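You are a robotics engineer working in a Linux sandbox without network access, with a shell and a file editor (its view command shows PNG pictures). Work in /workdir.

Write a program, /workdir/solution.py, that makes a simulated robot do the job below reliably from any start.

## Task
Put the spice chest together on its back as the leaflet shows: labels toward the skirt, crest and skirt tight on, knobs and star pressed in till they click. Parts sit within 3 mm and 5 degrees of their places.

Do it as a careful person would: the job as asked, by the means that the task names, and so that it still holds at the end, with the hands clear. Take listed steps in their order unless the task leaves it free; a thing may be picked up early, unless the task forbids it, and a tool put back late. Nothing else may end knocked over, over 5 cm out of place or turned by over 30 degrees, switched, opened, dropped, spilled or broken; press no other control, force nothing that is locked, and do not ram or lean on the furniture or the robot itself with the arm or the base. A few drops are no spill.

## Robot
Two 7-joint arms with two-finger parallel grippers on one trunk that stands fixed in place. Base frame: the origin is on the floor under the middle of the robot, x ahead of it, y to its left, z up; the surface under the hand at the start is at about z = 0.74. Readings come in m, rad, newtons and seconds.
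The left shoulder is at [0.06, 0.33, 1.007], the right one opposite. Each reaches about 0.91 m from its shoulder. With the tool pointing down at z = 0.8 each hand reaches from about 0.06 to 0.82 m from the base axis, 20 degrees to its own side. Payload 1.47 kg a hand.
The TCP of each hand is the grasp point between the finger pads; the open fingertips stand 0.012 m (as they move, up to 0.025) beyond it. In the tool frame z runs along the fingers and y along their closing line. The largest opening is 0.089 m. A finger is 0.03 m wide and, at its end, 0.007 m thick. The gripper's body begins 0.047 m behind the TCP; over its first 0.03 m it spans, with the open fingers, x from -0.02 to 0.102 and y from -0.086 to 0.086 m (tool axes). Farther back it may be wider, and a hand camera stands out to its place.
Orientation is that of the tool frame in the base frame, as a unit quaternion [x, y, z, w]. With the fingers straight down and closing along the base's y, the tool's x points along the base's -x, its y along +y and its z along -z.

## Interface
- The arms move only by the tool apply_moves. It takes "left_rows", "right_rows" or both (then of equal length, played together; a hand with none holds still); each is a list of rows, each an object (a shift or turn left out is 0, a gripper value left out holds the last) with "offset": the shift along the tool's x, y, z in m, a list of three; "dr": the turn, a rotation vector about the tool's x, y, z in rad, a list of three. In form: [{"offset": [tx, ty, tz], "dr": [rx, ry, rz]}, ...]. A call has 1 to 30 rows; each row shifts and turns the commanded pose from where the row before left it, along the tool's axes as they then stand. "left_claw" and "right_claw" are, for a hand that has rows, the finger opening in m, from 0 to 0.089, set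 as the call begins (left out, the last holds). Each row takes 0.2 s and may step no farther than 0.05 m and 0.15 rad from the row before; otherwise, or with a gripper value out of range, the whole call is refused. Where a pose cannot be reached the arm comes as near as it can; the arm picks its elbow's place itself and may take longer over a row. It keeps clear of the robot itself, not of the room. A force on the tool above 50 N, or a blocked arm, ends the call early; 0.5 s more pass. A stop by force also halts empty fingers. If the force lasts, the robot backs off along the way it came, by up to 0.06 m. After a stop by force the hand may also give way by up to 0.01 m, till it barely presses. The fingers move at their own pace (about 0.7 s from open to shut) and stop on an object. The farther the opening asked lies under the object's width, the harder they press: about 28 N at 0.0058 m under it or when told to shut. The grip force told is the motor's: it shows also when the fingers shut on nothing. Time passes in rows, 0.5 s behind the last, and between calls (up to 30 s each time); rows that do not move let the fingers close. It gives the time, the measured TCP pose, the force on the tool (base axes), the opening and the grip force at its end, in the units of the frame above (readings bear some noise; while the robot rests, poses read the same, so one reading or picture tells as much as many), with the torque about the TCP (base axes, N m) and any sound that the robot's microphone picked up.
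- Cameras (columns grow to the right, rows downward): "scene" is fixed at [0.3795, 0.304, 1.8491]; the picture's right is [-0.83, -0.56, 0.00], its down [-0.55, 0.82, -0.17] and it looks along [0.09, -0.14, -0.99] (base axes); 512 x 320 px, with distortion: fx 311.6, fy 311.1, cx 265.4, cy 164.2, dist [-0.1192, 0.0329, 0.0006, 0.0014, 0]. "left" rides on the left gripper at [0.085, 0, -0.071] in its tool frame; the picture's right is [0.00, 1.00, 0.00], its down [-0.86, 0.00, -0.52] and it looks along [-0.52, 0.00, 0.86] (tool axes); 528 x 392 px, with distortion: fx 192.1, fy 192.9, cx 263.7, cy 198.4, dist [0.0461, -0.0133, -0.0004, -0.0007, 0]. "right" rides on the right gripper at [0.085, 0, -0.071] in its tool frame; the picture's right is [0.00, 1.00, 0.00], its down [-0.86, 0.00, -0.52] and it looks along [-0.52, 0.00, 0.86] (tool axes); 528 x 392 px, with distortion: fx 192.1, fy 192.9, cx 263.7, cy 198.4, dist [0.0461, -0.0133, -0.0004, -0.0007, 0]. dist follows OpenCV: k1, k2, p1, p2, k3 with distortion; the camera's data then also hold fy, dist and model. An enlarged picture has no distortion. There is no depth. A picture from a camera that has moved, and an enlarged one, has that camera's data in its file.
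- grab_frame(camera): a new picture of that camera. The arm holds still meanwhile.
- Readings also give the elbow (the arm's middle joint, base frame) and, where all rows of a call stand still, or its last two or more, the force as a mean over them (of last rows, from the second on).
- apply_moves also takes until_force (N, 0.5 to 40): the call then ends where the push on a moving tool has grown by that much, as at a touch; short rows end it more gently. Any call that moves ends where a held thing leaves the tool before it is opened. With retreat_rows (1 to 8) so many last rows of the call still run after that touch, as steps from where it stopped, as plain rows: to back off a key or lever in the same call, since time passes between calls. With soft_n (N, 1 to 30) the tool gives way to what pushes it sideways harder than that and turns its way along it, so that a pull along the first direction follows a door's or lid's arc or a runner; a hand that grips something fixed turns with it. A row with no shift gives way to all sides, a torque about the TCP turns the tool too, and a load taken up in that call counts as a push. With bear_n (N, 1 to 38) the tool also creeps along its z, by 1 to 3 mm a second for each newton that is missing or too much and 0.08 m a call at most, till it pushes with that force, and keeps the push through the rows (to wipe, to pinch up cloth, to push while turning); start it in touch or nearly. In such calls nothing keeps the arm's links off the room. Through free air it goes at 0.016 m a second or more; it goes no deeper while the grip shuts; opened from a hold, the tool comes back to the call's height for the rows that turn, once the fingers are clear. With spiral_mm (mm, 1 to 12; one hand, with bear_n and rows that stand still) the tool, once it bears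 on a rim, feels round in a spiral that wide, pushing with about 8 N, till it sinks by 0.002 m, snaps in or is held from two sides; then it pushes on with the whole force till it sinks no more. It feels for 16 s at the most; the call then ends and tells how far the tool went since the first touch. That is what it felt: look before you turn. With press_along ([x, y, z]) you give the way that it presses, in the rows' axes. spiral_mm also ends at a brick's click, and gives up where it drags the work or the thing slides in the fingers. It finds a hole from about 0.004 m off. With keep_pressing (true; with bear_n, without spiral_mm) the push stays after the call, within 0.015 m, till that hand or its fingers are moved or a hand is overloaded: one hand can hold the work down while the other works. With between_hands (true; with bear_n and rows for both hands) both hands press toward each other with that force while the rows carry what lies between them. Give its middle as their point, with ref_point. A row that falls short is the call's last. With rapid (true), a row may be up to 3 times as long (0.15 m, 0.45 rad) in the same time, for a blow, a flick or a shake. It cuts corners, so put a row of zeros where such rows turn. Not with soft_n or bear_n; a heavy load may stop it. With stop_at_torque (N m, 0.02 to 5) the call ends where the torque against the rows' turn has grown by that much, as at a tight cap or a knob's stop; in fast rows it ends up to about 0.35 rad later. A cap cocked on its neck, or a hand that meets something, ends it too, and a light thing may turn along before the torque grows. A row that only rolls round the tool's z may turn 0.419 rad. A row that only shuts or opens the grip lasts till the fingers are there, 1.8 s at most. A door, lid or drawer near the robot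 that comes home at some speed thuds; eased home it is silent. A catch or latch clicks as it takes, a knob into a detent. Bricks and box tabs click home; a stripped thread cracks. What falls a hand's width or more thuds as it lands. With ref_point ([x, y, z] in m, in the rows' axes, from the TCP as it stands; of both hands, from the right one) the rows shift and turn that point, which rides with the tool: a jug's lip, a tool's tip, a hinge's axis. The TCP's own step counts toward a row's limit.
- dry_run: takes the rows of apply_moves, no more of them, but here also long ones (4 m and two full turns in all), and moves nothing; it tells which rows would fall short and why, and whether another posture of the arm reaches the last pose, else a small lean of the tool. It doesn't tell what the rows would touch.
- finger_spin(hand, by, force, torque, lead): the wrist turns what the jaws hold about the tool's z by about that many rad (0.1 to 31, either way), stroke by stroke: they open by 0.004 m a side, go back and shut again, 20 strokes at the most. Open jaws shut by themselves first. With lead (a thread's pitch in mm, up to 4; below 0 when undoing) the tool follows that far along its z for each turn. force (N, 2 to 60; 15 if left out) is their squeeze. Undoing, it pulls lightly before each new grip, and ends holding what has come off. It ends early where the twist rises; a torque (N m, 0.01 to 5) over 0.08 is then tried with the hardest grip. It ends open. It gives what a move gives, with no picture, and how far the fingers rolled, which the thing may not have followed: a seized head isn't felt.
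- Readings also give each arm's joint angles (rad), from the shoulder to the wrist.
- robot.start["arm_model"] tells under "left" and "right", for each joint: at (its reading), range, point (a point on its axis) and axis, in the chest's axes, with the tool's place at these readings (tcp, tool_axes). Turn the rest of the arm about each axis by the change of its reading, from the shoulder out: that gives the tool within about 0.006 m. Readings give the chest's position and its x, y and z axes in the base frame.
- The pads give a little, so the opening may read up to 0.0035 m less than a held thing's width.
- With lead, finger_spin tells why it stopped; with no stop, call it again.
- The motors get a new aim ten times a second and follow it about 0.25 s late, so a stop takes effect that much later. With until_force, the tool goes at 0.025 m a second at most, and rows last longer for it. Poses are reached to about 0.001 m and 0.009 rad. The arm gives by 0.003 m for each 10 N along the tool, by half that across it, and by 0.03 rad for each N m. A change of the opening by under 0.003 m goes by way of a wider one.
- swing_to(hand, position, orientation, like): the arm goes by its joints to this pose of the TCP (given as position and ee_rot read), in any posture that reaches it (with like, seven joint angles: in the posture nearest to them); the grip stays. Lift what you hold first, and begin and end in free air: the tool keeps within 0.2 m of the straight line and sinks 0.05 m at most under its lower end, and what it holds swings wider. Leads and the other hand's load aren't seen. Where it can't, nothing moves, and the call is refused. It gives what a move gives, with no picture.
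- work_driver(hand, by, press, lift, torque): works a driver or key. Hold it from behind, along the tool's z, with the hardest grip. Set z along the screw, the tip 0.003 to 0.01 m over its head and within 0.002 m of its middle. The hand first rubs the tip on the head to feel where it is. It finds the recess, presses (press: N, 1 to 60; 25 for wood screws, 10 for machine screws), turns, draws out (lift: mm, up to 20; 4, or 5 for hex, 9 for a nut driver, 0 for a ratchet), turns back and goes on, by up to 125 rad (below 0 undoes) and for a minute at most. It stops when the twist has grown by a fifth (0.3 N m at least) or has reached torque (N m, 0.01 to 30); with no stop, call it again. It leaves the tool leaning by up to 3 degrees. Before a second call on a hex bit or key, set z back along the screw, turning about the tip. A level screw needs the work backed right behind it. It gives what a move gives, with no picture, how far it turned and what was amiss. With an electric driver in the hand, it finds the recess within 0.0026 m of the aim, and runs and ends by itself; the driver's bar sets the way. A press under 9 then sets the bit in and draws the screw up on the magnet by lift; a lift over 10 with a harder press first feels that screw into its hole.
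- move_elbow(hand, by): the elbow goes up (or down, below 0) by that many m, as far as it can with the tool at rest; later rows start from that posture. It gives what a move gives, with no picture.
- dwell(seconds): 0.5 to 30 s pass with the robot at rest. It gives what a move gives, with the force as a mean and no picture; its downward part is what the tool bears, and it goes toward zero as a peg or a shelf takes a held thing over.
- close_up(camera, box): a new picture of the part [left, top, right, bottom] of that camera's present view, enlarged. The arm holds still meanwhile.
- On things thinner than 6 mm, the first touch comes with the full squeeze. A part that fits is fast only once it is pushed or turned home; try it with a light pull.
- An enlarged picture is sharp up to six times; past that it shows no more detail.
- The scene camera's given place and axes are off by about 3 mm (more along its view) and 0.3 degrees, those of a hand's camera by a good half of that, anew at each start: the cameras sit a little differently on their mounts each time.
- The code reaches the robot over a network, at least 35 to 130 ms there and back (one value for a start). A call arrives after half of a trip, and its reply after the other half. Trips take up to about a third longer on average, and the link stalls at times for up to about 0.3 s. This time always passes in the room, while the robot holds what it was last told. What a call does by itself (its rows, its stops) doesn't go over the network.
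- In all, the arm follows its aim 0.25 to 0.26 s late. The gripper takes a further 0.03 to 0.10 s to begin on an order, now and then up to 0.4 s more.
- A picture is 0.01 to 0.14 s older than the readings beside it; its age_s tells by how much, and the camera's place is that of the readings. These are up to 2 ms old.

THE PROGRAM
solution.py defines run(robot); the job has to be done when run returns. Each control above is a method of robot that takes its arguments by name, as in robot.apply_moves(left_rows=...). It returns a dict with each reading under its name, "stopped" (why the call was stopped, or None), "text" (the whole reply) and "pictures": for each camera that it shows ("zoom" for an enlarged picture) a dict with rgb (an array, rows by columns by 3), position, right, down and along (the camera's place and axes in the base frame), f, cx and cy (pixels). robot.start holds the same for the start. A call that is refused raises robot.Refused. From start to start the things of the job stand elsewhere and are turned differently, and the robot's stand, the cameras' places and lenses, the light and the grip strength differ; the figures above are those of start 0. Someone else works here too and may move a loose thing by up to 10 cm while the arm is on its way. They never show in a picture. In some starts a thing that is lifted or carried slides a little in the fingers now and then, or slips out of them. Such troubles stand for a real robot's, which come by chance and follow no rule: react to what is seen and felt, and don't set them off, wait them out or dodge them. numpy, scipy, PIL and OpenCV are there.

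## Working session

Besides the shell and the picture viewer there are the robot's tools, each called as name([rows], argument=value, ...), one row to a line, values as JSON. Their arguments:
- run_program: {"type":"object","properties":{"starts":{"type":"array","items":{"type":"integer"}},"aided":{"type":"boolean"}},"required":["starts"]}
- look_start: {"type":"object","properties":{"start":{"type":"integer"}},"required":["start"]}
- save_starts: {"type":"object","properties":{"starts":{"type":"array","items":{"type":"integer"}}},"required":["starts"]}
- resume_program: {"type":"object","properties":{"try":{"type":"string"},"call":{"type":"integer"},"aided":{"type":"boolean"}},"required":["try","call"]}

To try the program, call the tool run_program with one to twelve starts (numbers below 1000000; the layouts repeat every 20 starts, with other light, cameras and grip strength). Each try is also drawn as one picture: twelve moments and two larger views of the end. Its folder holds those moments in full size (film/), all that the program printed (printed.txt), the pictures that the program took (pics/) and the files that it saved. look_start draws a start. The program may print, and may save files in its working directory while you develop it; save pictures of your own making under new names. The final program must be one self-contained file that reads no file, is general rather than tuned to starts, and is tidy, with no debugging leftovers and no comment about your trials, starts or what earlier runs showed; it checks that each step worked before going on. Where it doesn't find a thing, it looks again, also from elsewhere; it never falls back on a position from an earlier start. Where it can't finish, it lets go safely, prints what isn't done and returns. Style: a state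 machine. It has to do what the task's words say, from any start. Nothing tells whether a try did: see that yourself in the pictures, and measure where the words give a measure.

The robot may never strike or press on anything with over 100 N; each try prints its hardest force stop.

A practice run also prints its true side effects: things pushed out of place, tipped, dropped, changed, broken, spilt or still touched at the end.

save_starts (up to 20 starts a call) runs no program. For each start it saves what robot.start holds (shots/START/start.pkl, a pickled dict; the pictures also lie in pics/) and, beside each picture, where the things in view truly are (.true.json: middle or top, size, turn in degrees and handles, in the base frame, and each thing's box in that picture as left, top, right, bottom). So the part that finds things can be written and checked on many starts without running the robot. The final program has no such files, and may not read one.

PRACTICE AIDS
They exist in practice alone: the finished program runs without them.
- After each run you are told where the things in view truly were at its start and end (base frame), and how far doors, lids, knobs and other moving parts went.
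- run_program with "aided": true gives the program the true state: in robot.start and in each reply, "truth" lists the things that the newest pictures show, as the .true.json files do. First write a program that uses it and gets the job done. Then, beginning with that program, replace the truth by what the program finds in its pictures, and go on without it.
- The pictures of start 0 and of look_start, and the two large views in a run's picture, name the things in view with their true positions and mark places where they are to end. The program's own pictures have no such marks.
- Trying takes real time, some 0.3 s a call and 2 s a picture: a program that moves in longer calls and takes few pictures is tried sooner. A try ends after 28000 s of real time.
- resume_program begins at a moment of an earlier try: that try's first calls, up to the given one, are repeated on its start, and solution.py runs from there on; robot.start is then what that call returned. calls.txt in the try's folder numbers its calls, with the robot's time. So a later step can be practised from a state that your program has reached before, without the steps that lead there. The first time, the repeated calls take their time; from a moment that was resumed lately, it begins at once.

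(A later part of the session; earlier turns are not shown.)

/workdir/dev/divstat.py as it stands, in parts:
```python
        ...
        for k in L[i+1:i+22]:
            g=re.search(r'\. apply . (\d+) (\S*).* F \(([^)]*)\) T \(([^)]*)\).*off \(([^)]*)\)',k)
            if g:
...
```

View /tmp/a167.png

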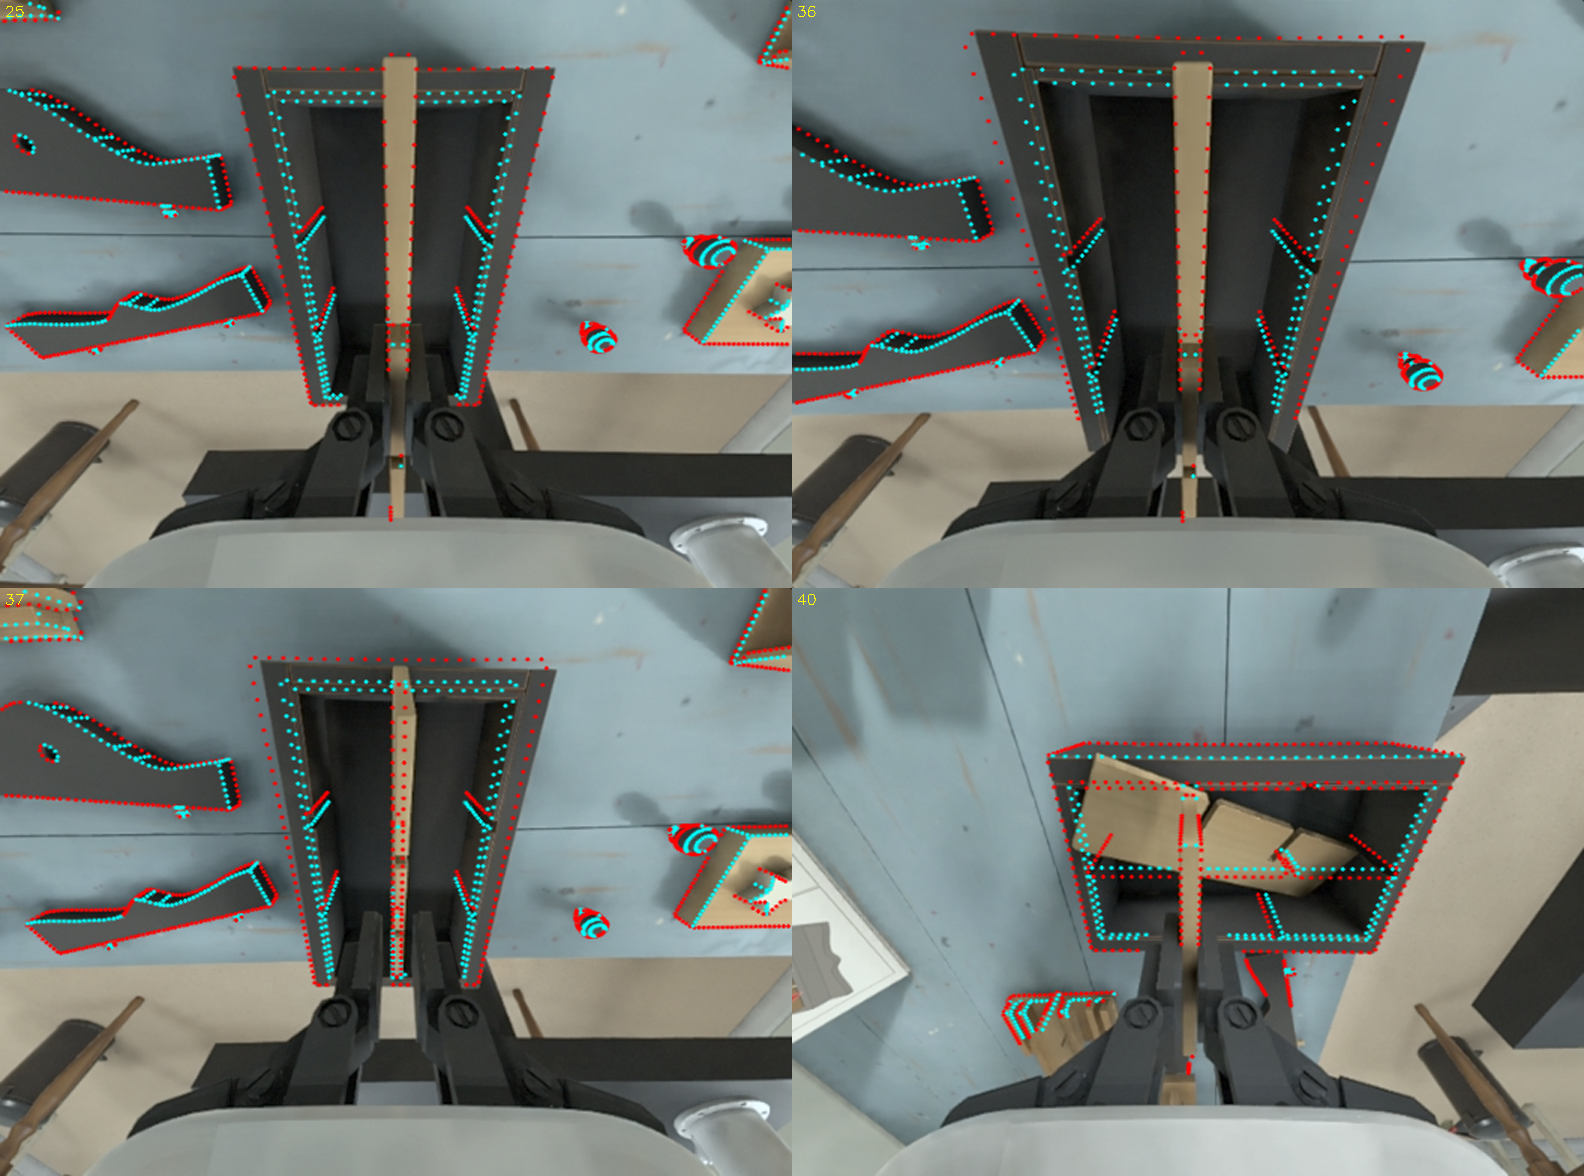

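```bash
cd /workdir; grep -n "CASE_\|GROOVE" src/30_shapes.py | head; grep -n "def case_shape" -A32 src/30_shapes.py; sed -n 52,130p src/50_arm.py
```

```text
140:CASE_TOP = 62 * MM
141:CASE_FLOOR = 6 * MM
142:CASE_SIDE = 65 * MM
143:GROOVE = 31.7 * MM
150:def case_shape():
151-    solids = [box(102.5, 65, (0, 6), 'dark')]
152-    for s in (-1, 1):
153-        solids += [box(102.5, (53 * s, 65 * s), (6, 62), 'dark'), box((94.8 * s, 102.5 * s), 53, (6, 62), 'dark')]
154-        solids += [box(x, (50 * s, 53 * s), (6, 61.7), 'dark') for x in ((-94.8, -35.1), 28.3, (35.1, 94.8))]
155-        solids += [box((91.8 * s, 94.8 * s), y, (6, 61.7), 'dark') for y in ((-50, -3.4), (3.4, 50))]
156-    return Shape(solids, 6)
157-
158-
159-def long_divider_shape():
160-    teeth = [box(x, 3, (28, 56), 'wood') for x in ((-94, -35.3), 28.1, (35.3, 94))]
161-    return Shape([box(94, 3, (0, 28), 'wood')] + teeth, 4)
162-
163-
164-def short_divider_shape():
165-    legs = [box((3.5 * s, 53 * s), 3, (0, 28), 'wood') for s in (-1, 1)]
166-    return Shape([box(53, 3, (28, 56), 'wood')] + legs, 3)
167-
168-
169-CREST_OUTLINE = [(0, 56), (5, 55.4), (10, 53.9), (20, 49), (40, 35), (50, 29), (60, 25), (68, 24), (80, 26.3),
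170-                 (102.5, 31.2)]
171-SKIRT_OUTLINE = [(0, 33.8), (5, 31.3), (15, 24.5), (20, 22), (27, 21), (40, 22.3), (60, 26.5), (80, 32), (92, 34.3),
172-                 (102.5, 35)]
173-
174-
175-def board_shape(profile, marks=()):
176-    """A crest or skirt from one half of its outline; the origin is mid the edge with the dowels."""
177-    outline = [(-x, y) for x, y in profile[:0:-1]] + profile
178-    strips = [prism([(a[0], 0), (b[0], 0), b, a], (0, 16), 'dark') for a, b in zip(outline, outline[1:])]
179-    dowels = [lathe([(3.1, 0), (3.1, 8.5), (2, 10)], 'wood', (x, 0, 8), (X, Z, -Y), sides=12) for x in (-64, 64)]
180-    return Shape(strips + dowels + list(marks), 4)
181-
182-

    def reachable(self, target):
        """The target, leaned outward and drawn in no more than the arm needs, and the posture for it."""
        outward = unit((target[:3, 3] - self.chain.shoulder) * (1, 1, 0))
        steps = np.arange(24)
        tried = (pose(target[:3, 3] - np.outer(np.maximum(steps - 9, 0) * 0.012, outward))
                 @ turn(np.cross(outward, Z), np.minimum(steps, 9) * 1.5 * DEG) @ pose(rotation=target[:3, :3]))
        joints, good = self.chain.solve(tried)
        if not good.any():
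            return target, joints[0]
        return tried[good.argmax()], joints[good.argmax()]

    def line(self, targets, speed, turning=0.6):
        """The poses, one for each row, on the straight way to the target, or from target to target."""
        path = self.aim[None]
        for target in np.reshape(targets, (-1, 4, 4)):
            step = untwist(inverse(path[-1]) @ target)
            count = max(1, int(np.ceil(max(norm(step[:3]) / speed, norm(step[3:]) / turning) / self.ROW_TIME)))
            path = np.r_[path, path[-1] @ twist(np.outer(np.arange(1, count + 1) / count, step))]
        return path[1:]

    def play(self, path, claw=None, **options):
        """Goes through the poses. Tells why it was stopped, if it was."""
        if claw is not None:
            options[self.side + '_claw'] = float(np.clip(claw, 0, self.WIDEST))
        for first in range(0, len(path), 30):
            poses = np.concatenate([[self.aim], path[first:first + 30]])
            steps = untwist(inverse(poses[:-1]) @ poses[1:]).round(7)
            rows = [{'offset': step[:3].tolist(), 'dr': step[3:].tolist()} for step in steps]
            reply = self.rig.call('apply_moves', **{self.side + '_rows': rows}, **options)
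            self.aim = self.tool if reply['stopped'] or 'out of reach' in reply['text'] else poses[-1]
            distance, angle = apart(self.aim, poses[-1])
            if reply['stopped'] or distance > 5 * MM or angle > 0.04:
                return reply['stopped'] or 'out of reach'
        return None

    def glide(self, target, speed=0.1, claw=None):
        """Goes straight through free air."""
        stopped = self.play(self.line(target, speed), claw)
        if stopped:
            raise Setback(f'the {self.side} arm was stopped: {stopped}')

    def feel(self, target, force, speed=0.025, claw=None):
        """Goes straight and slowly till it meets that force. Tells whether it was stopped."""
        return bool(self.play(self.line(target, speed, 0.3), claw, until_force=force))

    def rise(self, height):
        self.glide(self.reachable(raised(self.aim, height))[0])

    def rock(self, goal, axes, size):
        """Goes to a pose close by in a sway that dies away, so that an edge finds its way past a rim."""
        share = np.arange(1, 31) / 30
        sway = np.sin(np.outer(share, [10 * np.pi, 8 * np.pi, 0])) * size * np.minimum(4 * (1 - share), 1)[:, None]
        rest = np.outer(np.maximum(1 - 1.3 * share, 0), self.aim[:3, 3] - goal[:3, 3])
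        self.play(pose(sway @ axes.T + rest) @ goal, until_force=18)

    def grip(self, width):
        self.play(self.aim[None], claw=width)

    def swing(self, target, joints):
        """Goes by the joints. Tells whether the robot took the order."""
        orientation = Rotation.from_matrix(target[:3, :3]).as_quat()
        try:
            reply = self.rig.call('swing_to', hand=self.side, position=target[:3, 3].tolist(),
                                  orientation=orientation.tolist(), like=joints.tolist())
        except self.rig.robot.Refused:
            return False
        self.aim = self.tool if reply['stopped'] else target
        if reply['stopped']:
            raise Setback(f'the {self.side} arm was stopped: {reply["stopped"]}')
        return True

    def sweep(self, target, joints):
        """Goes the way of a swing, but by rows and gently, as far as the arm follows them."""
        path = self.chain.forward(np.linspace(self.joints, joints, 12)[1:-1])[0]
        stopped = self.play(self.line([*path, target], 0.2))
        if stopped not in (None, 'out of reach'):
            raise Setback(f'the {self.side} arm was stopped: {stopped}')
```

```bash
cd /workdir; for d in runs/026_* runs/025_*; do echo "== $d"; awk '/PLACE long divider.*GOAL/{f=1} /(APPROACH|SETBACK)/{f=0} f' $d/log.txt | grep -E "apply|fit long" | sed -E 's/^\[[^]]*\] +//; s/\. apply . //; s/stopped in row.*much?/S/; s/ w [0-9.]+//; s/F \([-0-9.]+ [-0-9.]+ /F/; s/\) T \([-0-9.]+ / T/; s/ [-0-9.]+\) off \([-0-9.]+ [-0-9.]+ / z/; s/\)$//; s/fit long divider v [0-9]+//' | tr -s ' ' | tr '\n' '|' | cut -c1-330; echo; done 2>&1 | paste - - | sed 's/== runs.//'
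```

```text
026_start161	7 F-0.1 T0.3 z57.4|30 F4.3 T3.5 z52.6|30 F0.0 T-0.1 z50.3|3 F0.0 T-0.4 z44.3|10 F1.0 T-2.3 z1.2| ok 0.76 0.93 (0.8 0.0 3.4 -0.0 -0.6 0.1|2 F-0.5 T0.2 z858.4|4 F-0.2 T0.0 z840.6|11 S F-0.2 T0.4 z828.9|6 S F0.2 T-0.1 z828.9| ok 0.87 0.91 (0.0 -1.2 1.8 -1.4 0.2 -0.1|
	026_start162
7 F0.2 T-0.3 z57.9|30 F-0.5 T-0.3 z51.1|3 F-0.2 T0.0 z44.5|10 S F1.1 T1.2 z2.8| ok 0.71 0.95 (0.3 0.5 1.0 0.8 -0.3 -0.3|	
026_start164	7 F-0.7 T0.2 z58.0|30 F-0.6 T0.1 z51.0|3 F-0.1 T0.0 z44.8|10 F4.1 T4.1 z0.9| ok 0.80 0.93 (0.5 -0.1 1.8 0.1 0.9 0.1|
	026_start165
7 F0.5 T0.0 z58.2|30 F-0.6 T0.5 z49.3|30 F0.2 T-0.5 z50.2|3 F0.0 T-0.4 z43.4|10 F1.3 T0.2 z-0.1| ok 0.81 0.95 (0.8 0.3 2.8 0.3 -1.0 -0.0|	
026_start167	7 F-0.1 T0.3 z56.8|30 F4.6 T2.3 z52.3|30 F1.7 T2.0 z51.1|30 F1.0 T1.9 z50.7|3 F3.9 T2.8 z46.3|7 F-0.2 T-0.2 z57.0|30 F6.7 T0.8 z54.3|30 F7.5 T0.5 z53.9|30 F1.7 T2.7 z50.7|3 F3.7 T3.2 z46.6|7 F-0.9 T0.1 z57.4|30 F1.1 T-2.8 z52.6|30 F-0.1 T-0.3 z51.5|3 S F-0.1 T-0.6 z50.0|11 S F-0.3 T-0.3 z47.1|30 F3.7 T-1.9 z45.6|10 S F0.1 T0.0 z
	026_start168
7 F0.3 T-0.1 z57.4|30 F-0.6 T0.0 z50.0|3 F0.2 T0.2 z44.1|9 F1.1 T-1.4 z0.1| ok 0.57 0.95 (0.4 -0.4 2.6 0.0 0.1 0.2|	
026_start169	7 F0.4 T0.3 z58.0|30 F-0.7 T0.4 z50.8|3 F0.2 T0.3 z43.9|9 F3.1 T1.5 z0.6| ok 0.89 0.94 (0.3 1.0 2.7 1.2 -0.2 0.1|
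	026_start171
7 F-0.7 T-0.1 z56.5|30 F-0.2 T0.5 z50.3|3 F-0.7 T-0.3 z43.7|9 F2.0 T1.0 z0.6| ok 0.57 0.95 (0.6 0.2 2.0 0.1 -0.8 -0.3|	
026_start173	7 F-0.6 T0.5 z57.1|30 F0.1 T0.1 z51.0|3 F0.0 T0.0 z43.0|10 F3.1 T0.0 z-0.4| ok 0.94 0.95 (0.5 0.9 0.3 0.7 -0.1 -0.1|
	026_start175
7 F-0.7 T0.1 z57.5|30 F-0.2 T-0.2 z51.0|3 F0.3 T-0.3 z44.3|9 F2.1 T-1.9 z0.3| ok 0.79 0.95 (0.5 -0.2 3.4 -0.2 -0.4 0.1|2 F-0.2 T-0.2 z858.5|4 F-0.8 T-0.1 z841.2|10 S F0.9 T-0.1 z828.9|6 S F1.3 T0.2 z828.8| ok 0.86 0.94 (0.0 -0.6 1.5 -1.0 0.4 -0.2|	
026_start176	7 F-0.7 T-0.5 z56.9|30 F-0.5 T-0.4 z50.7|3 F-0.5 T0.4 z44.0|10 F3.6 T0.9 z1.9| ok 0.62 0.95 (0.6 -0.4 0.8 -0.2 0.3 0.3|
	026_start177
7 F0.6 T0.3 z57.3|30 F-0.7 T-0.5 z50.3|3 F-0.8 T-0.1 z43.8|10 F0.3 T0.0 z-0.5| ok 0.83 0.95 (0.6 -0.2 1.9 -0.0 0.3 -0.0|	
025_start100	7 F-1.1 T0.0 z57.0|30 F-0.3 T-0.6 z50.3|3 F0.0 T0.1 z43.0|10 F2.6 T0.1 z-0.3| ok 0.74 0.95 (0.8 0.1 1.6 0.1 -0.5 -0.2|
	025_start103
7 F-0.8 T-0.1 z56.7|30 F-0.1 T-0.4 z50.4|3 F0.1 T0.1 z43.4|10 F-0.2 T-0.1 z-0.8| ok 0.96 0.94 (0.3 0.0 2.0 -0.0 -0.1 -0.0|	
025_start104	7 F-0.3 T0.2 z58.6|30 F2.5 T2.4 z52.6|30 F-0.6 T-0.1 z50.7|3 F-1.3 T0.5 z44.4|10 F-0.2 T0.0 z0.6| ok 0.95 0.95 (0.5 0.1 0.6 -0.1 0.1 -0.0|
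	025_start106
7 F0.3 T0.0 z57.3|30 F-0.8 T-0.3 z50.9|3 F-0.2 T-0.3 z43.5|10 F3.6 T1.0 z1.6| ok 0.67 0.92 (0.5 0.2 2.6 -0.1 0.0 -0.2|	
025_start110	7 F-0.6 T-0.2 z58.5|30 F-1.0 T-0.4 z50.2|3 F0.0 T0.0 z44.1|9 F-0.5 T0.0 z-0.6| ok 0.94 0.95 (0.1 0.1 -0.6 -0.2 0.5 -0.0|
	025_start111
7 F-0.9 T0.0 z57.2|30 F2.5 T2.6 z51.1|30 F-0.1 T0.4 z50.8|3 S F1.1 T0.5 z50.3|11 S F0.4 T0.1 z47.6|30 F2.8 T2.0 z46.2|10 S F0.3 T1.3 z44.9|30 F-0.5 T0.2 z41.9|9 F3.0 T-2.4 z1.5| ok 0.79 0.95 (0.7 0.0 2.0 -0.0 -0.4 -0.1|	
025_start112	7 F-0.3 T-0.1 z57.8|30 F0.2 T-0.1 z50.5|3 F-0.9 T0.3 z43.4|9 F0.4 T0.1 z-0.6| ok 0.95 0.95 (0.4 0.0 0.1 0.2 0.1 0.0|
	025_start113
7 F0.5 T-0.2 z57.3|30 F-0.6 T-0.5 z49.9|3 F0.2 T0.0 z44.3|10 F3.0 T0.9 z0.7| ok 0.73 0.95 (-0.6 0.7 1.0 0.7 -0.1 0.3|	
025_start154	7 F-0.4 T-0.3 z57.5|30 F-0.3 T-0.1 z49.6|3 F-0.4 T-0.1 z43.7|10 F4.9 T0.3 z0.7| ok 0.62 0.95 (0.2 0.4 0.4 0.0 -0.1 -0.4|
	025_start155
7 F0.7 T-0.2 z56.9|30 F1.4 T1.0 z50.4|30 F-0.2 T0.0 z50.9|3 F3.1 T2.4 z46.7|7 F-1.1 T0.1 z56.8|30 F2.3 T2.8 z52.1|30 F2.0 T0.0 z51.3|30 F0.1 T0.1 z51.0|3 F4.0 T3.3 z47.8|7 F-0.4 T-0.1 z57.3|30 F-0.1 T-0.3 z49.0|3 F0.8 T-0.7 z44.2|9 F3.9 T-2.9 z0.7| ok 0.60 0.95 (0.2 0.1 2.0 -0.3 0.4 -0.5|	
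025_start158	7 F3.0 T-1.3 z59.4|30 F-0.5 T0.2 z50.2|3 F-0.7 T-0.2 z43.3|10 F8.0 T2.6 z4.9| ok 0.62 0.95 (-0.3 0.2 1.6 -0.0 0.2 -0.2|
	025_start159
7 F0.0 T-0.2 z56.9|30 F-1.2 T0.5 z49.2|3 F-0.7 T0.3 z43.4|10 F4.6 T0.8 z0.7| ok 0.62 0.95 (0.8 -0.3 1.0 0.3 -0.1 0.3|	
```

```bash
cd /workdir; for d in runs/026_* runs/025_*; do [ $d = runs/026_start167 ] && continue; awk '/PLACE short divider.*GOAL/{f=1; print "NEW"} /(APPROACH|SETBACK|PRESS)/{f=0} f' $d/log.txt | grep -E "NEW|apply" | sed -E 's/^\[[^]]*\] +//; s/\. apply . //; s/stopped in row.*much?/S/; s/ w [0-9.]+//; s/F \([-0-9.]+ [-0-9.]+ /F/; s/\) T \([-0-9.]+ / T/; s/ [-0-9.]+\) off \([-0-9.]+ [-0-9.]+ / z/; s/\)$//' | tr -s ' ' | tr '\n' '|' | sed 's/NEW|/\n/g' | cut -c1-200; done | awk -F'|' 'NF>5 || /S/' | head -24; sed -n 1,110p src/65_planner.py
```

```text
7 F1.5 T0.4 z57.0|30 F8.9 T1.2 z55.5|30 F0.1 T0.1 z50.8|3 F0.5 T-0.1 z44.2|5 F0.7 T0.2 z22.0|


# ---------------------------------------------------------------------------------------------
# Planning: which arm takes a part in which grip, and where it puts it down on the way
# ---------------------------------------------------------------------------------------------

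GRIP_ROOM, TIGHT_ROOM = 15 * MM, 7 * MM     # how much wider than a part the fingers open
NO_WAY = 20.0                               # costs are counted in moves of a part; this many mean never
BOARD_GAPS = np.array([40, 43, 46, 50]) * MM
CASE_ZONE = ((-114, -77, -9), (114, 77, 99))    # zones are boxes in the case's frame, in millimetres


@dataclass(eq=False)
class Spot:
    """A pose for a part, in its host's frame if it has one."""
    local: np.ndarray
    host: Thing = None
    depth: float = 0.0          # how deep the part goes into the host
    drop: float = 0.0           # how far above this pose it may be let go
    cost: float = 0.0
    room: float = TIGHT_ROOM
    open_side: tuple = (0, 0, 0)    # the side from which the hand's camera sees the host best
    reach: float = Chain.WRIST_REACH
    giver: Arm = None           # the arm that holds the part out to the other one here

    @property
    def frame(self):
        return self.host.frame @ self.local if self.host else self.local

    def way_out(self, distance):
        """The shift that takes a part up from here."""
        return pose(distance * (self.frame[:3, 2] if self.depth else Z))


@dataclass
class Stance:
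    """How an arm stands to take a part from a spot, or to leave it there."""
    arm: Arm
    grip: Grip
    spot: Spot
    twin: np.ndarray
    lift: float                 # how far above the spot the fingers have to stop
    cost: float

    @property
    def tool(self):
        return self.spot.frame @ self.twin @ self.grip.tool

    @property
    def opening(self):
        return min(self.grip.width + self.spot.room, Arm.WIDEST)


class Surroundings:
    """What a hand has to keep clear of, and what a pose of the tool costs there."""

    def __init__(self, scene, but=()):
        heights = scene.heights(but)
        self.close, self.near = Relief.grown(heights, 2 * MM), Relief.grown(heights, 6 * MM)
        self.unknown = scene.unknown

    @staticmethod
    def strain(arm, tools):
        """Costs of tool poses for an arm, going by the poses alone."""
        slant, roll, stretch = lean(tools @ DOWN), np.abs(tools[..., 2, 1]), arm.chain.stretch(tools)
        cost = 0.35 * slant ** 2 + 0.4 * slant ** 4 + 8 * np.maximum(stretch - 0.94, 0)
        cost += 0.3 * np.maximum(-tools[..., 2, 0], 0) + 5 * roll * (roll > 0.25)
        return np.where((slant < 78 * DEG) & (stretch < 1.03) & (roll < 0.85), cost, np.inf)

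    @staticmethod
    def detour(arm, tools):
        """Small costs for poses that are far from where the tool is now."""
        distance, angle = apart(tools, arm.aim)
        return 0.02 * (distance + angle) + 0.05 * ((distance > 0.12) | (angle > 0.2))

    def clearance(self, tools, width, opening):
        """How far the hand has to be lifted from each pose to be clear, and the cost of cramped ones."""
        hand = Hand.at(opening)
        fingers = place(tools, hand.finger_points + (fingertip(width) - fingertip(opening)) * Z)
        palm = place(tools, hand.palm_points)
        lift = np.maximum(Relief.depth(self.close, fingers) + 1 * MM, Relief.depth(self.near, palm) + 4 * MM)
        cramped = Relief.depth(self.near, fingers) > np.maximum(lift, 0) + 2 * MM
        trespass = np.maximum(Relief.depth(self.unknown, fingers), Relief.depth(self.unknown, palm) + 10 * MM)
        return np.maximum(lift, 0), 0.12 * cramped + 30 * np.maximum(trespass, 0)

    def reaches(self, arm, tools, reach=Chain.WRIST_REACH):
        """Which poses an arm can take with its wrist clear."""
        joints, good = arm.chain.solve(tools, reach)
        return good & (Relief.depth(self.near, arm.chain.under_wrist(joints)) < -15 * MM)

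    def best_way(self, arms, ways, width=0.0, fees=0.0):
        """Of some ways for the tool (rows of poses), finds the best clear one: its arm and its number."""
        lift, cramped = self.clearance(ways, width, width)
        cramped[lift > 0] = np.inf
        costs = np.array([(self.strain(arm, ways) + self.detour(arm, ways) + cramped).mean(-1) for arm in arms]) + fees
        for arm, row in zip(arms, costs):
            if arm.load:
                load = place(ways @ inverse(arm.hold.tool), arm.load.shape.edges[:, 0])
                row[Relief.depth(np.maximum(self.near, self.unknown), load).max(-1) > -20 * MM] = np.inf
            tried = np.argsort(row)[:30]
            good = self.reaches(arm, ways[tried].reshape(-1, 4, 4)).reshape(len(tried), -1).all(-1)
            row[np.setdiff1d(np.arange(len(row)), tried[good])] = np.inf
        if np.isinf(costs.min()):
            raise Setback('no hand gets there')
        side, index = np.unravel_index(costs.argmin(), costs.shape)
        return arms[side], index


class Routes:
    """All ways to bring a part from its starts, or from the hand that holds it, over stops to its goals.
```

```bash
cd /workdir; sed -n 285,375p src/65_planner.py; grep -n "PUSHES" -A4 src/55_parts.py; cat dev/dbg.py | head -60; sed -n 1,60p dev/vt.py | grep -n "def " 
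```

```text
    def stops(self, part):
        """Spots where a part can wait: in the rack or the peg board, and on the free table."""
        scene, kind = self.scene, part.kind
        spots = []
        if part in scene.dividers:
            spots = [Spot(shift(0, slot * MM, 8 * MM), scene.rack, RACK_DEPTH, room=GRIP_ROOM) for slot in RACK_SLOTS]
        if part in scene.pegs:
            spins = turn(Z, np.arange(0, 72, 24 if part is scene.star else 72) * DEG)
            spots = [Spot(shift(x * MM, y * MM, STAND_TOP - PEG) @ spin, scene.stand, PEG, 3 * MM, room=GRIP_ROOM)
                     for x, y in STAND_HOLES for spin in spins]
        spots = [spot for spot in spots if spot.host.frame is not None
                 and all(norm(guest.local[:2, 3] - spot.local[:2, 3]) > 0.02 for guest in spot.host.guests)]

        room = self.room(part)
        places, roomy = Relief.points(np.s_[::5, ::5], TABLE).reshape(-1, 3), room[::5, ::5].ravel()
        farther = np.max([norm((places - arm.chain.shoulder)[:, :2]) for arm in self.arms], 0)
        worth = np.minimum(roomy, part.shape.radius + 0.025) - 0.15 * np.maximum(farther - 0.6, 0)
        worth[roomy < min(part.shape.radius, 0.035)] = -np.inf
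        for _ in range(12):
            if np.isinf(worth.max()) or not kind.steady:
                break
            middle = places[worth.argmax()]
            worth[norm(places - middle) < 0.06] = -np.inf
            rests = kind.rests[list(kind.steady if lean(part.frame) > 0.2 else kind.steady[:1])]
            rests = pose(-place(rests, part.shape.middle[None])[:, 0] * (1, 1, 0)) @ rests
            frames = product(pose(middle), round_the_clock(8), rests)
            margins = room[Relief.cells(place(frames, part.shape.edges[::3, 0]))].min(-1)
            spots += [Spot(frame, drop=4 * MM * (part in scene.pegs), room=GRIP_ROOM,
                           cost=0.3 * (lean(frame) > 0.2) + 15 * max(0.025 - margin, 0))
                      for frame, margin in zip(frames, margins) if margin > 7 * MM]
        return spots

    def lane(self, board, gap=BOARD_GAPS[2]):
        """The zones in which a board is put down before the case, and in which fingers and knuckles stand behind it."""
        side = 1 if board is self.scene.crest else -1
        end = 65 + (gap + board.shape.corners[:, 1].max()) / MM
        return [((-half, side * 65, floor), (half, side * (end + behind), 99))
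                for half, behind, floor in ((110, 3, -9), (26, 45, -9), (58, 58, 38))]

    def blockers(self, site, zones, but=()):
        """For a pose of the case, or many: whether each loose part reaches into these zones of it."""
        scene, blocking = self.scene, {}
        for thing in scene.standing([scene.case, *scene.fixtures, *but]):
            outline = thing.shape.edges[::len(thing.shape.edges) // 40, 0]
            if thing in scene.boards and zones == [CASE_ZONE]:
                ends = thing.kind.grips[0].width + 32 * MM, -32 * MM        # room for the fingers that will lift it
                outline = np.r_[outline, [(x, y, 0) for x in (-15 * MM, 15 * MM) for y in ends]]
            points = place(inverse(site) @ thing.frame, outline)
            blocking[thing] = np.any([within(points, zone).any(-1) for zone in zones], 0)
        return blocking

    def sites(self):
        """Poses for the case with room for both boards, the cheapest first, and which of them leave it where it is."""
        scene = self.scene
        grid = Relief.points(Relief.window(np.array([[0.3, -0.2], [0.8, 0.55]]), stride=8), TABLE).reshape(-1, 3)
        sites = np.r_[scene.case.frame @ scene.case.kind.twins, product(pose(grid), round_the_clock(24))]
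        staying = np.arange(len(sites)) < 2
        farthest = np.array([[-85, -40, 0], [85, -40, 0], [-85, 40, 0], [85, 40, 0], [0, 190, 0], [0, -168, 0]]) * MM
        spans = norm((place(sites, farthest) - self.main.chain.shoulder)[..., :2])
        fit = (spans.max(-1) < np.where(staying, 0.71, 0.69)) & (spans.min(-1) > 0.28)
        fixed = np.maximum(scene.heights(set(scene.things) - set(scene.fixtures)), scene.unknown - 10 * MM) > TABLE
        lanes = self.lane(scene.crest) + self.lane(scene.skirt)
        for zone, needs_table in zip([CASE_ZONE, *lanes[::3], *lanes[1::3]], (True, True, True, False, False)):
            (left, near, _), (right, end, _) = np.multiply(zone, MM)
            points = np.stack(np.meshgrid(np.linspace(left, right, 12), np.linspace(near, end, 8), 0), -1)
            scaled = points.reshape(-1, 3) * np.where(staying[fit], 0.95, 1.02)[:, None, None]
            fit[fit] = ~(fixed | (needs_table & ~scene.bare))[Relief.cells(place(sites[fit], scaled))].any(-1)
        sites, staying = sites[fit], staying[fit]
        costs = 1.3 * ~staying + 6 * np.maximum(spans[fit].max(-1) - 0.66, 0)
        under, beside = self.blockers(sites, [CASE_ZONE]), self.blockers(sites, lanes)
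        moves = untwist(inverse(scene.case.frame) @ sites)
        moves[:, 3:] = np.outer(wrap(2 * moves[:, 5]) / 2, Z)
        on_the_way = scene.case.frame @ twist(np.multiply.outer([0.25, 0.5, 0.75], moves))
        passed = self.blockers(on_the_way, [CASE_ZONE])
        costs += 0.7 * np.any([*passed.values()], (0, 1)) * ~staying     # it is better not carried over anything
        shoulders = np.array([arm.chain.shoulder[:2] for arm in self.arms])[:, None]
        remote = np.interp(norm(sites[:, :2, 3] - shoulders), (0.64, 0.78), (0, 0.8))
        for thing in under:
            relayed = np.min(remote + np.interp(norm(thing.middle[:2] - shoulders), (0.7, 0.82), (0, 0.8)), 0)
            displaced = 1.2 * (under[thing] & (~staying | (thing in scene.boards)))
            in_lane = beside[thing] * (0.4 if thing in scene.boards else 1)
            costs += np.max([displaced, in_lane, np.minimum(relayed, 0.8)], 0)
        order = np.argsort(costs)
        return sites[order], staying[order]


def within(points, zone):
    """Which points lie in a box that is given by two corners, in millimetres."""
    low, high = np.sort(zone, 0) * MM
    return ((low < points) & (points < high)).all(-1)
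84:PUSHES = [fingertip_push(yaw + half, cost)
85-          for half in (0, 180) for yaw, cost in ((90, 0), (80, 0.3), (100, 0.3), (0, 0.3))]
86-
87-
88-def divider_kind(shape, depth, asides):
# ---- development instrumentation (not part of the final program)
import pickle as _pk, time as _tm
_LOG=open('log.txt','w'); _T0=_tm.time(); _N=[0,0.0,0]; _J=[None]; _NOW=['']; _TRUTH=[None]
def _f(x):
    if isinstance(x,np.ndarray): return '('+' '.join(f'{v:.1f}' for v in x.ravel())+')'
    return f'{x:.2f}' if isinstance(x,(float,np.floating)) else str(x)
def log(*a): print(f'[{_N[1]:4.0f} c{_N[2]}]',*map(_f,a),file=_LOG,flush=True)
def _show(T): return None if T is None else np.r_[T[:3,3]*1000,np.arctan2(T[1,0],T[0,0])/DEG,lean(T)/DEG]
def _delta(A,B): return untwist(inverse(A)@B)*np.r_[[1000]*3,[1/DEG]*3]
_call=Rig.call
def _logged(self,control,**k):
    try: r=_call(self,control,**k)
    except self.robot.Refused as e: log('    REFUSED',control,str(e)[:200]); raise
    _N[1]=r['time']; _N[2]+=1
    extra=[l for l in r['text'].split('\n') if l.strip() and not l.startswith(('time','left_','right_','chest','left joints','right joints'))]
    h='left' if 'left_rows' in k or k.get('hand')=='left' else 'right'
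    if r['stopped'] or extra or 'until_force' in k or k.get(h+'_claw')==0:
        a=getattr(self,h); st=_J[0].stance
        log('    .',control[:5],h[0],len(k.get(h+'_rows',[])),(r['stopped'] or '')[:70],[e[:110] for e in extra if not r['stopped'] or r['stopped'] not in e] or '','F',a.force,'T',a.torque*10,'w',a.width*1000,
            'off',(a.tool[:3,3]-st.tool[:3,3])*1000 if _NOW[0] not in('press','push') and st and (st.spot.host is None or st.spot.host.frame is not None) else a.tool[:3,3]*1000)
    return r
Rig.call=_logged
def _state():
    S=_J[0].scene; return [(t.local,t.host and S.things.index(t.host),t.held) for t in S.things]
_view=Arm.view
def _saved(self,picture):
    v=_view(self,picture); _N[0]+=1; _N[2]+=1; v.id=_N[0]
    d=dict(picture); d['rgb']=cv2.imencode('.png',picture['rgb'])[1]; d['cam']=self.side; d['truth']=_TRUTH[0]; d['time']=_N[1]; d['lens']=(self.lens.error,self.lens.table); d['things']=_state()
    d['state']={a.side+k:x for a in self.rig.arms for k,x in (('_grip_width',a.width),('_position',a.tool[:3,3]),('_ee_rot',Rotation.from_matrix(a.tool[:3,:3]).as_quat()))}
    _pk.dump(d,open(f'v{_N[0]:03d}.pkl','wb')); return v
Arm.view=_saved
_refit=Scene.refit; _track=Scene.track; _IN=[0]
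def _fitlog(tag,thing,views,f):
    if len(views)<3 or not(f and f.good): log('    '+tag,thing.name,'v',views[-1].id,*(('ok' if f.good else 'BAD',f.outline,f.colour,_delta(thing.frame,f.frame)) if f else ('UNSEEN',)))
def _refit_logged(self,thing,views,frame=None,**k):
    f=_refit(self,thing,views,frame,**k)
    if frame is None and not _IN[0]: _fitlog('fit',thing,views,f)
    return f
def _track_logged(self,thing,views,least=0.06):
    _IN[0]=1; f=_track(self,thing,views,least); _IN[0]=0
    if least<.1 or f and (not f.good or apart(f.frame,thing.frame)[0]>.002): _fitlog('trk',thing,views,f)
    return f
Scene.refit=_refit_logged; Scene.track=_track_logged
_inhand=Scene.fit_in_hand
def _inhand_logged(self,thing,view,tool):
    f=_inhand(self,thing,view,tool); log('    hand',thing.name,'v',view.id,'ok' if f.good else 'BAD',f.outline,f.colour,_delta(thing.frame,f.frame),'lean',lean(f.frame)/DEG); return f
Scene.fit_in_hand=_inhand_logged
_ident=Scene.identify
def _ident_logged(self,thing,views):
    a=thing.frame; r=_ident(self,thing,views)
    if r and (apart(a,thing.frame)[0]>.004 or apart(a,thing.frame)[1]>.15): log('    now',thing.name,_show(thing.frame))
    return r
Scene.identify=_ident_logged
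_review=Scene.review
def _review_logged(self,views,region=EVERYWHERE):
    a=[t.local for t in self.things]; _review(self,views,region)
    for t,b in zip(self.things,a):
        if _J[0].surveys and t.host is None and (b is None or t.local is None or apart(b,t.local)[0]>.004): log('    found',t.name,_show(t.local))
Scene.review=_review_logged
_hunt=Scene.hunt_lost
6:def hand_body(w):
10:def views_of(run,ids,lens):
16:def draw(im,view,shape,frame,others=(),col=(255,0,0),k=1):
22:def big(view,k=1,gamma=0.7):
26:def classes(view):
28:def learn(lens,V):
34:def true_pose(t):
41:def run_dir(n): return {0:'/workdir/runs/013_start0',14:'/workdir/runs/008_start14'}.get(n,f'/workdir/runs/014_start{n}')
42:def survey(run):
52:def show(T): return np.r_[T[:3,3]*1000,np.arctan2(T[1,0],T[0,0])/DEG,lean(T)/DEG].round(1).tolist()
54:def plan_view(S,marks=()):
```

```bash
cd /workdir; sed -n 54,110p dev/vt.py; sed -n 60,120p dev/dbg.py; cat dev/tail.py; ls dev/x_*; sed -n 76,86p src/55_parts.py
```

```text
def plan_view(S,marks=()):
    """top view: x up, y left"""
    H=S.heights(); im=np.full(H.shape+(3,),40,np.uint8); im[S.bare]=(110,130,150)
    im[...,0]=np.where(S.unknown>TABLE+.01,np.clip(60+(S.unknown-TABLE)*600,0,255),im[...,0])
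    m=H>TABLE; im[m]=cv2.applyColorMap(np.uint8(np.clip((H-TABLE)/.09*255,0,255)),cv2.COLORMAP_JET)[m][:,::-1]
    for sh in ((.06,.33),(.06,-.33)):
        r,c=Relief.cells(np.array(sh)); cv2.circle(im,(int(c),int(r)),360,(255,255,255),1)
    for p in marks:
        r,c=Relief.cells(np.array(p)); cv2.circle(im,(int(c),int(r)),3,(255,0,255),-1)
    return np.ascontiguousarray(im[60:500,130:790][::-1,::-1])

def replay(run,ids):
    """Scene as believed at the last of these views, and the views"""
    run=glob.glob(f'/workdir/runs/{run}')[0] if not run.startswith('/') else run
    S=Scene(); d=pickle.load(open(run+'/scene1.pkl','rb')); S.bare,S.unknown=d['bare'],d['unknown']; S.off_table=Relief.inside(Relief.inside(~S.bare)>.03)
    V=[]
    for i in ids:
        d=load(run,i); v=View(d,Lens(*d['lens'])); s=d['state']; v.id=i; v.truth=d['truth']
        v.tools={h:pose(s[h+'_position'],Rotation.from_quat(s[h+'_ee_rot']).as_matrix()) for h in('left','right')}; v.tool=v.tools[d['cam']]
        v.hands=[(Hand.at(s[h+'_grip_width']),v.tools[h]) for h in('left','right')]; V.append(v)
        v.loads={t:l for t,(l,h,held) in zip(S.things,d['things']) if held}
    for t,(l,h,held) in zip(S.things,d['things']): t.put(l,None if h is None else S.things[h]); t.held=held
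    return S,V
def overlay(S,v,k=1,only=None,gamma=.7):
    im=big(v,k,gamma)
    for t in only or [t for t in S.things if t.host is None and t.frame is not None]:
        p=S.sights(t,[v])[0].edge_profiles(t.shape,t.frame,.002)
        if p is not None:
            for (u,w),o in zip(v.project(p.points)[0],p.outline): cv2.circle(im,(int((u*k+(k-1)/2)*16),int((w*k+(k-1)/2)*16)),12,(255,0,0) if o else (0,255,255),-1,cv2.LINE_AA,4)
    return im

def first_survey(run):
    """scene after the first survey, and its views with the learnt lenses"""
    run=glob.glob(f'/workdir/runs/{run}')[0] if not run.startswith('/') else run
    S,V=replay(run,range(1,13)); lens={}
    for i in range(12,len(glob.glob(run+'/v*.pkl'))):
        x=pickle.load(open(f'{run}/v{i:03d}.pkl','rb')); lens.setdefault(x['cam'],Lens(*x['lens']))
        if len(lens)==2: break
    if len(lens)<2: return None,None
    for k,v in enumerate(V[:11]): v.lens=lens['left' if k<6 else 'right']
    return S,V[:11]
_hunt=Scene.hunt_lost
def _hunt_logged(self,views,region=EVERYWHERE,but=()):
    a=[t for t in self.things if t.host is None and t.local is None and t not in but]; _hunt(self,views,region,but)
    if len(a)>6: log('    first hunt; missing',[t.name for t in a if t.local is None],'tipped',[(t.name,round(lean(t.local)/DEG)) for t in a if t.local is not None and lean(t.local)>.2])
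Scene.hunt_lost=_hunt_logged
_swing=Arm.swing
def _swing_logged(self,target,joints):
    if self.load: log('    loaded swing',joints-self.joints,np.array(apart(self.aim,target))*[1000,57])
    return _swing(self,target,joints)
Arm.swing=_swing_logged
_note=Job.note
def _note_logged(self,setback,state):
    log('SETBACK',self.part and self.part.name,':',setback); self.setbacks[self.part]+=1
    return state if self.setbacks[self.part]<=_PATIENCE and _N[1]<_LIMIT else State.STOP
Job.note=_note_logged; _PATIENCE=8; _LIMIT=1800; _WALL=3300
def _wrap(name):
    f=getattr(Job,name)
    def g(self):
        _J[0]=self; _NOW[0]=name; st=self.stance; t0=_tm.process_time()
        if name in('approach','carry','hand_over','level','nudge','press','push','search','survey','inspect','recover','stop'): log(name.upper(),self.part and self.part.name)
        if name in('grip','place'): log(name.upper(),self.part.name,st.arm.side[0],'tool',_show(st.tool@DOWN),'lift',st.lift*1000,'open',st.opening*1000,'cost',st.cost,st.spot.host.name if st.spot.host else 'table','GOAL'*(st.spot in self.goals))
        if name!='stop' and (_tm.time()-_T0>_WALL or _N[1]>_LIMIT): log('SETBACK out of time'); return State.STOP
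        try: return f(self)
        finally:
            if _tm.process_time()-t0>6: log('    cpu',name,_tm.process_time()-t0)
            if name in('push','inspect') and self.scene.case.frame is not None: log('    gaps',*[self.board_offset(b)*[1000,1000,57] for b in self.scene.boards if self.lined_up(b)])
            if name=='survey': _pk.dump({'frames':[t.local for t in self.scene.things],'bare':self.scene.bare,'unknown':self.scene.unknown},open(f'scene{self.surveys}.pkl','wb'))
    setattr(Job,name,g)
for _s in State: _wrap(_s.name.lower())
class _Spy:
    """records the truth of aided runs beside the views"""
    def __init__(s,r): s._r=r; s.start=r.start; s.Refused=r.Refused; _pk.dump({k:v for k,v in r.start.items()},open('start.pkl','wb'))
    def __getattr__(s,n):
        f=getattr(s._r,n)
        def g(**k):
            r=f(**k)
            if 'truth' in r and r.get('pictures'): _TRUTH[0]=r['truth']
            return r
        return g
_run=run
def run(robot):
    import traceback
    try: _run(_Spy(robot))
    except Exception: log('CRASH',traceback.format_exc()); print('CRASH, see log')
    log('cpu',_tm.process_time(),'wall',_tm.time()-_T0)
dev/x_drop.py
dev/x_plan.py
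dev/x_rack.py
    return Kind(board_shape(outline, marks), grips=grips, give=(Z, 10, 0))


def fingertip_push(yaw, cost):
    """How shut fingertips, turned by so many degrees, stand behind a point that they push along -y."""
    return Grip(shift(y=16 * MM if yaw % 180 else 13 * MM) @ turn(Z, yaw * DEG) @ DOWN, 0, cost)


PUSHES = [fingertip_push(yaw + half, cost)
          for half in (0, 180) for yaw, cost in ((90, 0), (80, 0.3), (100, 0.3), (0, 0.3))]
```

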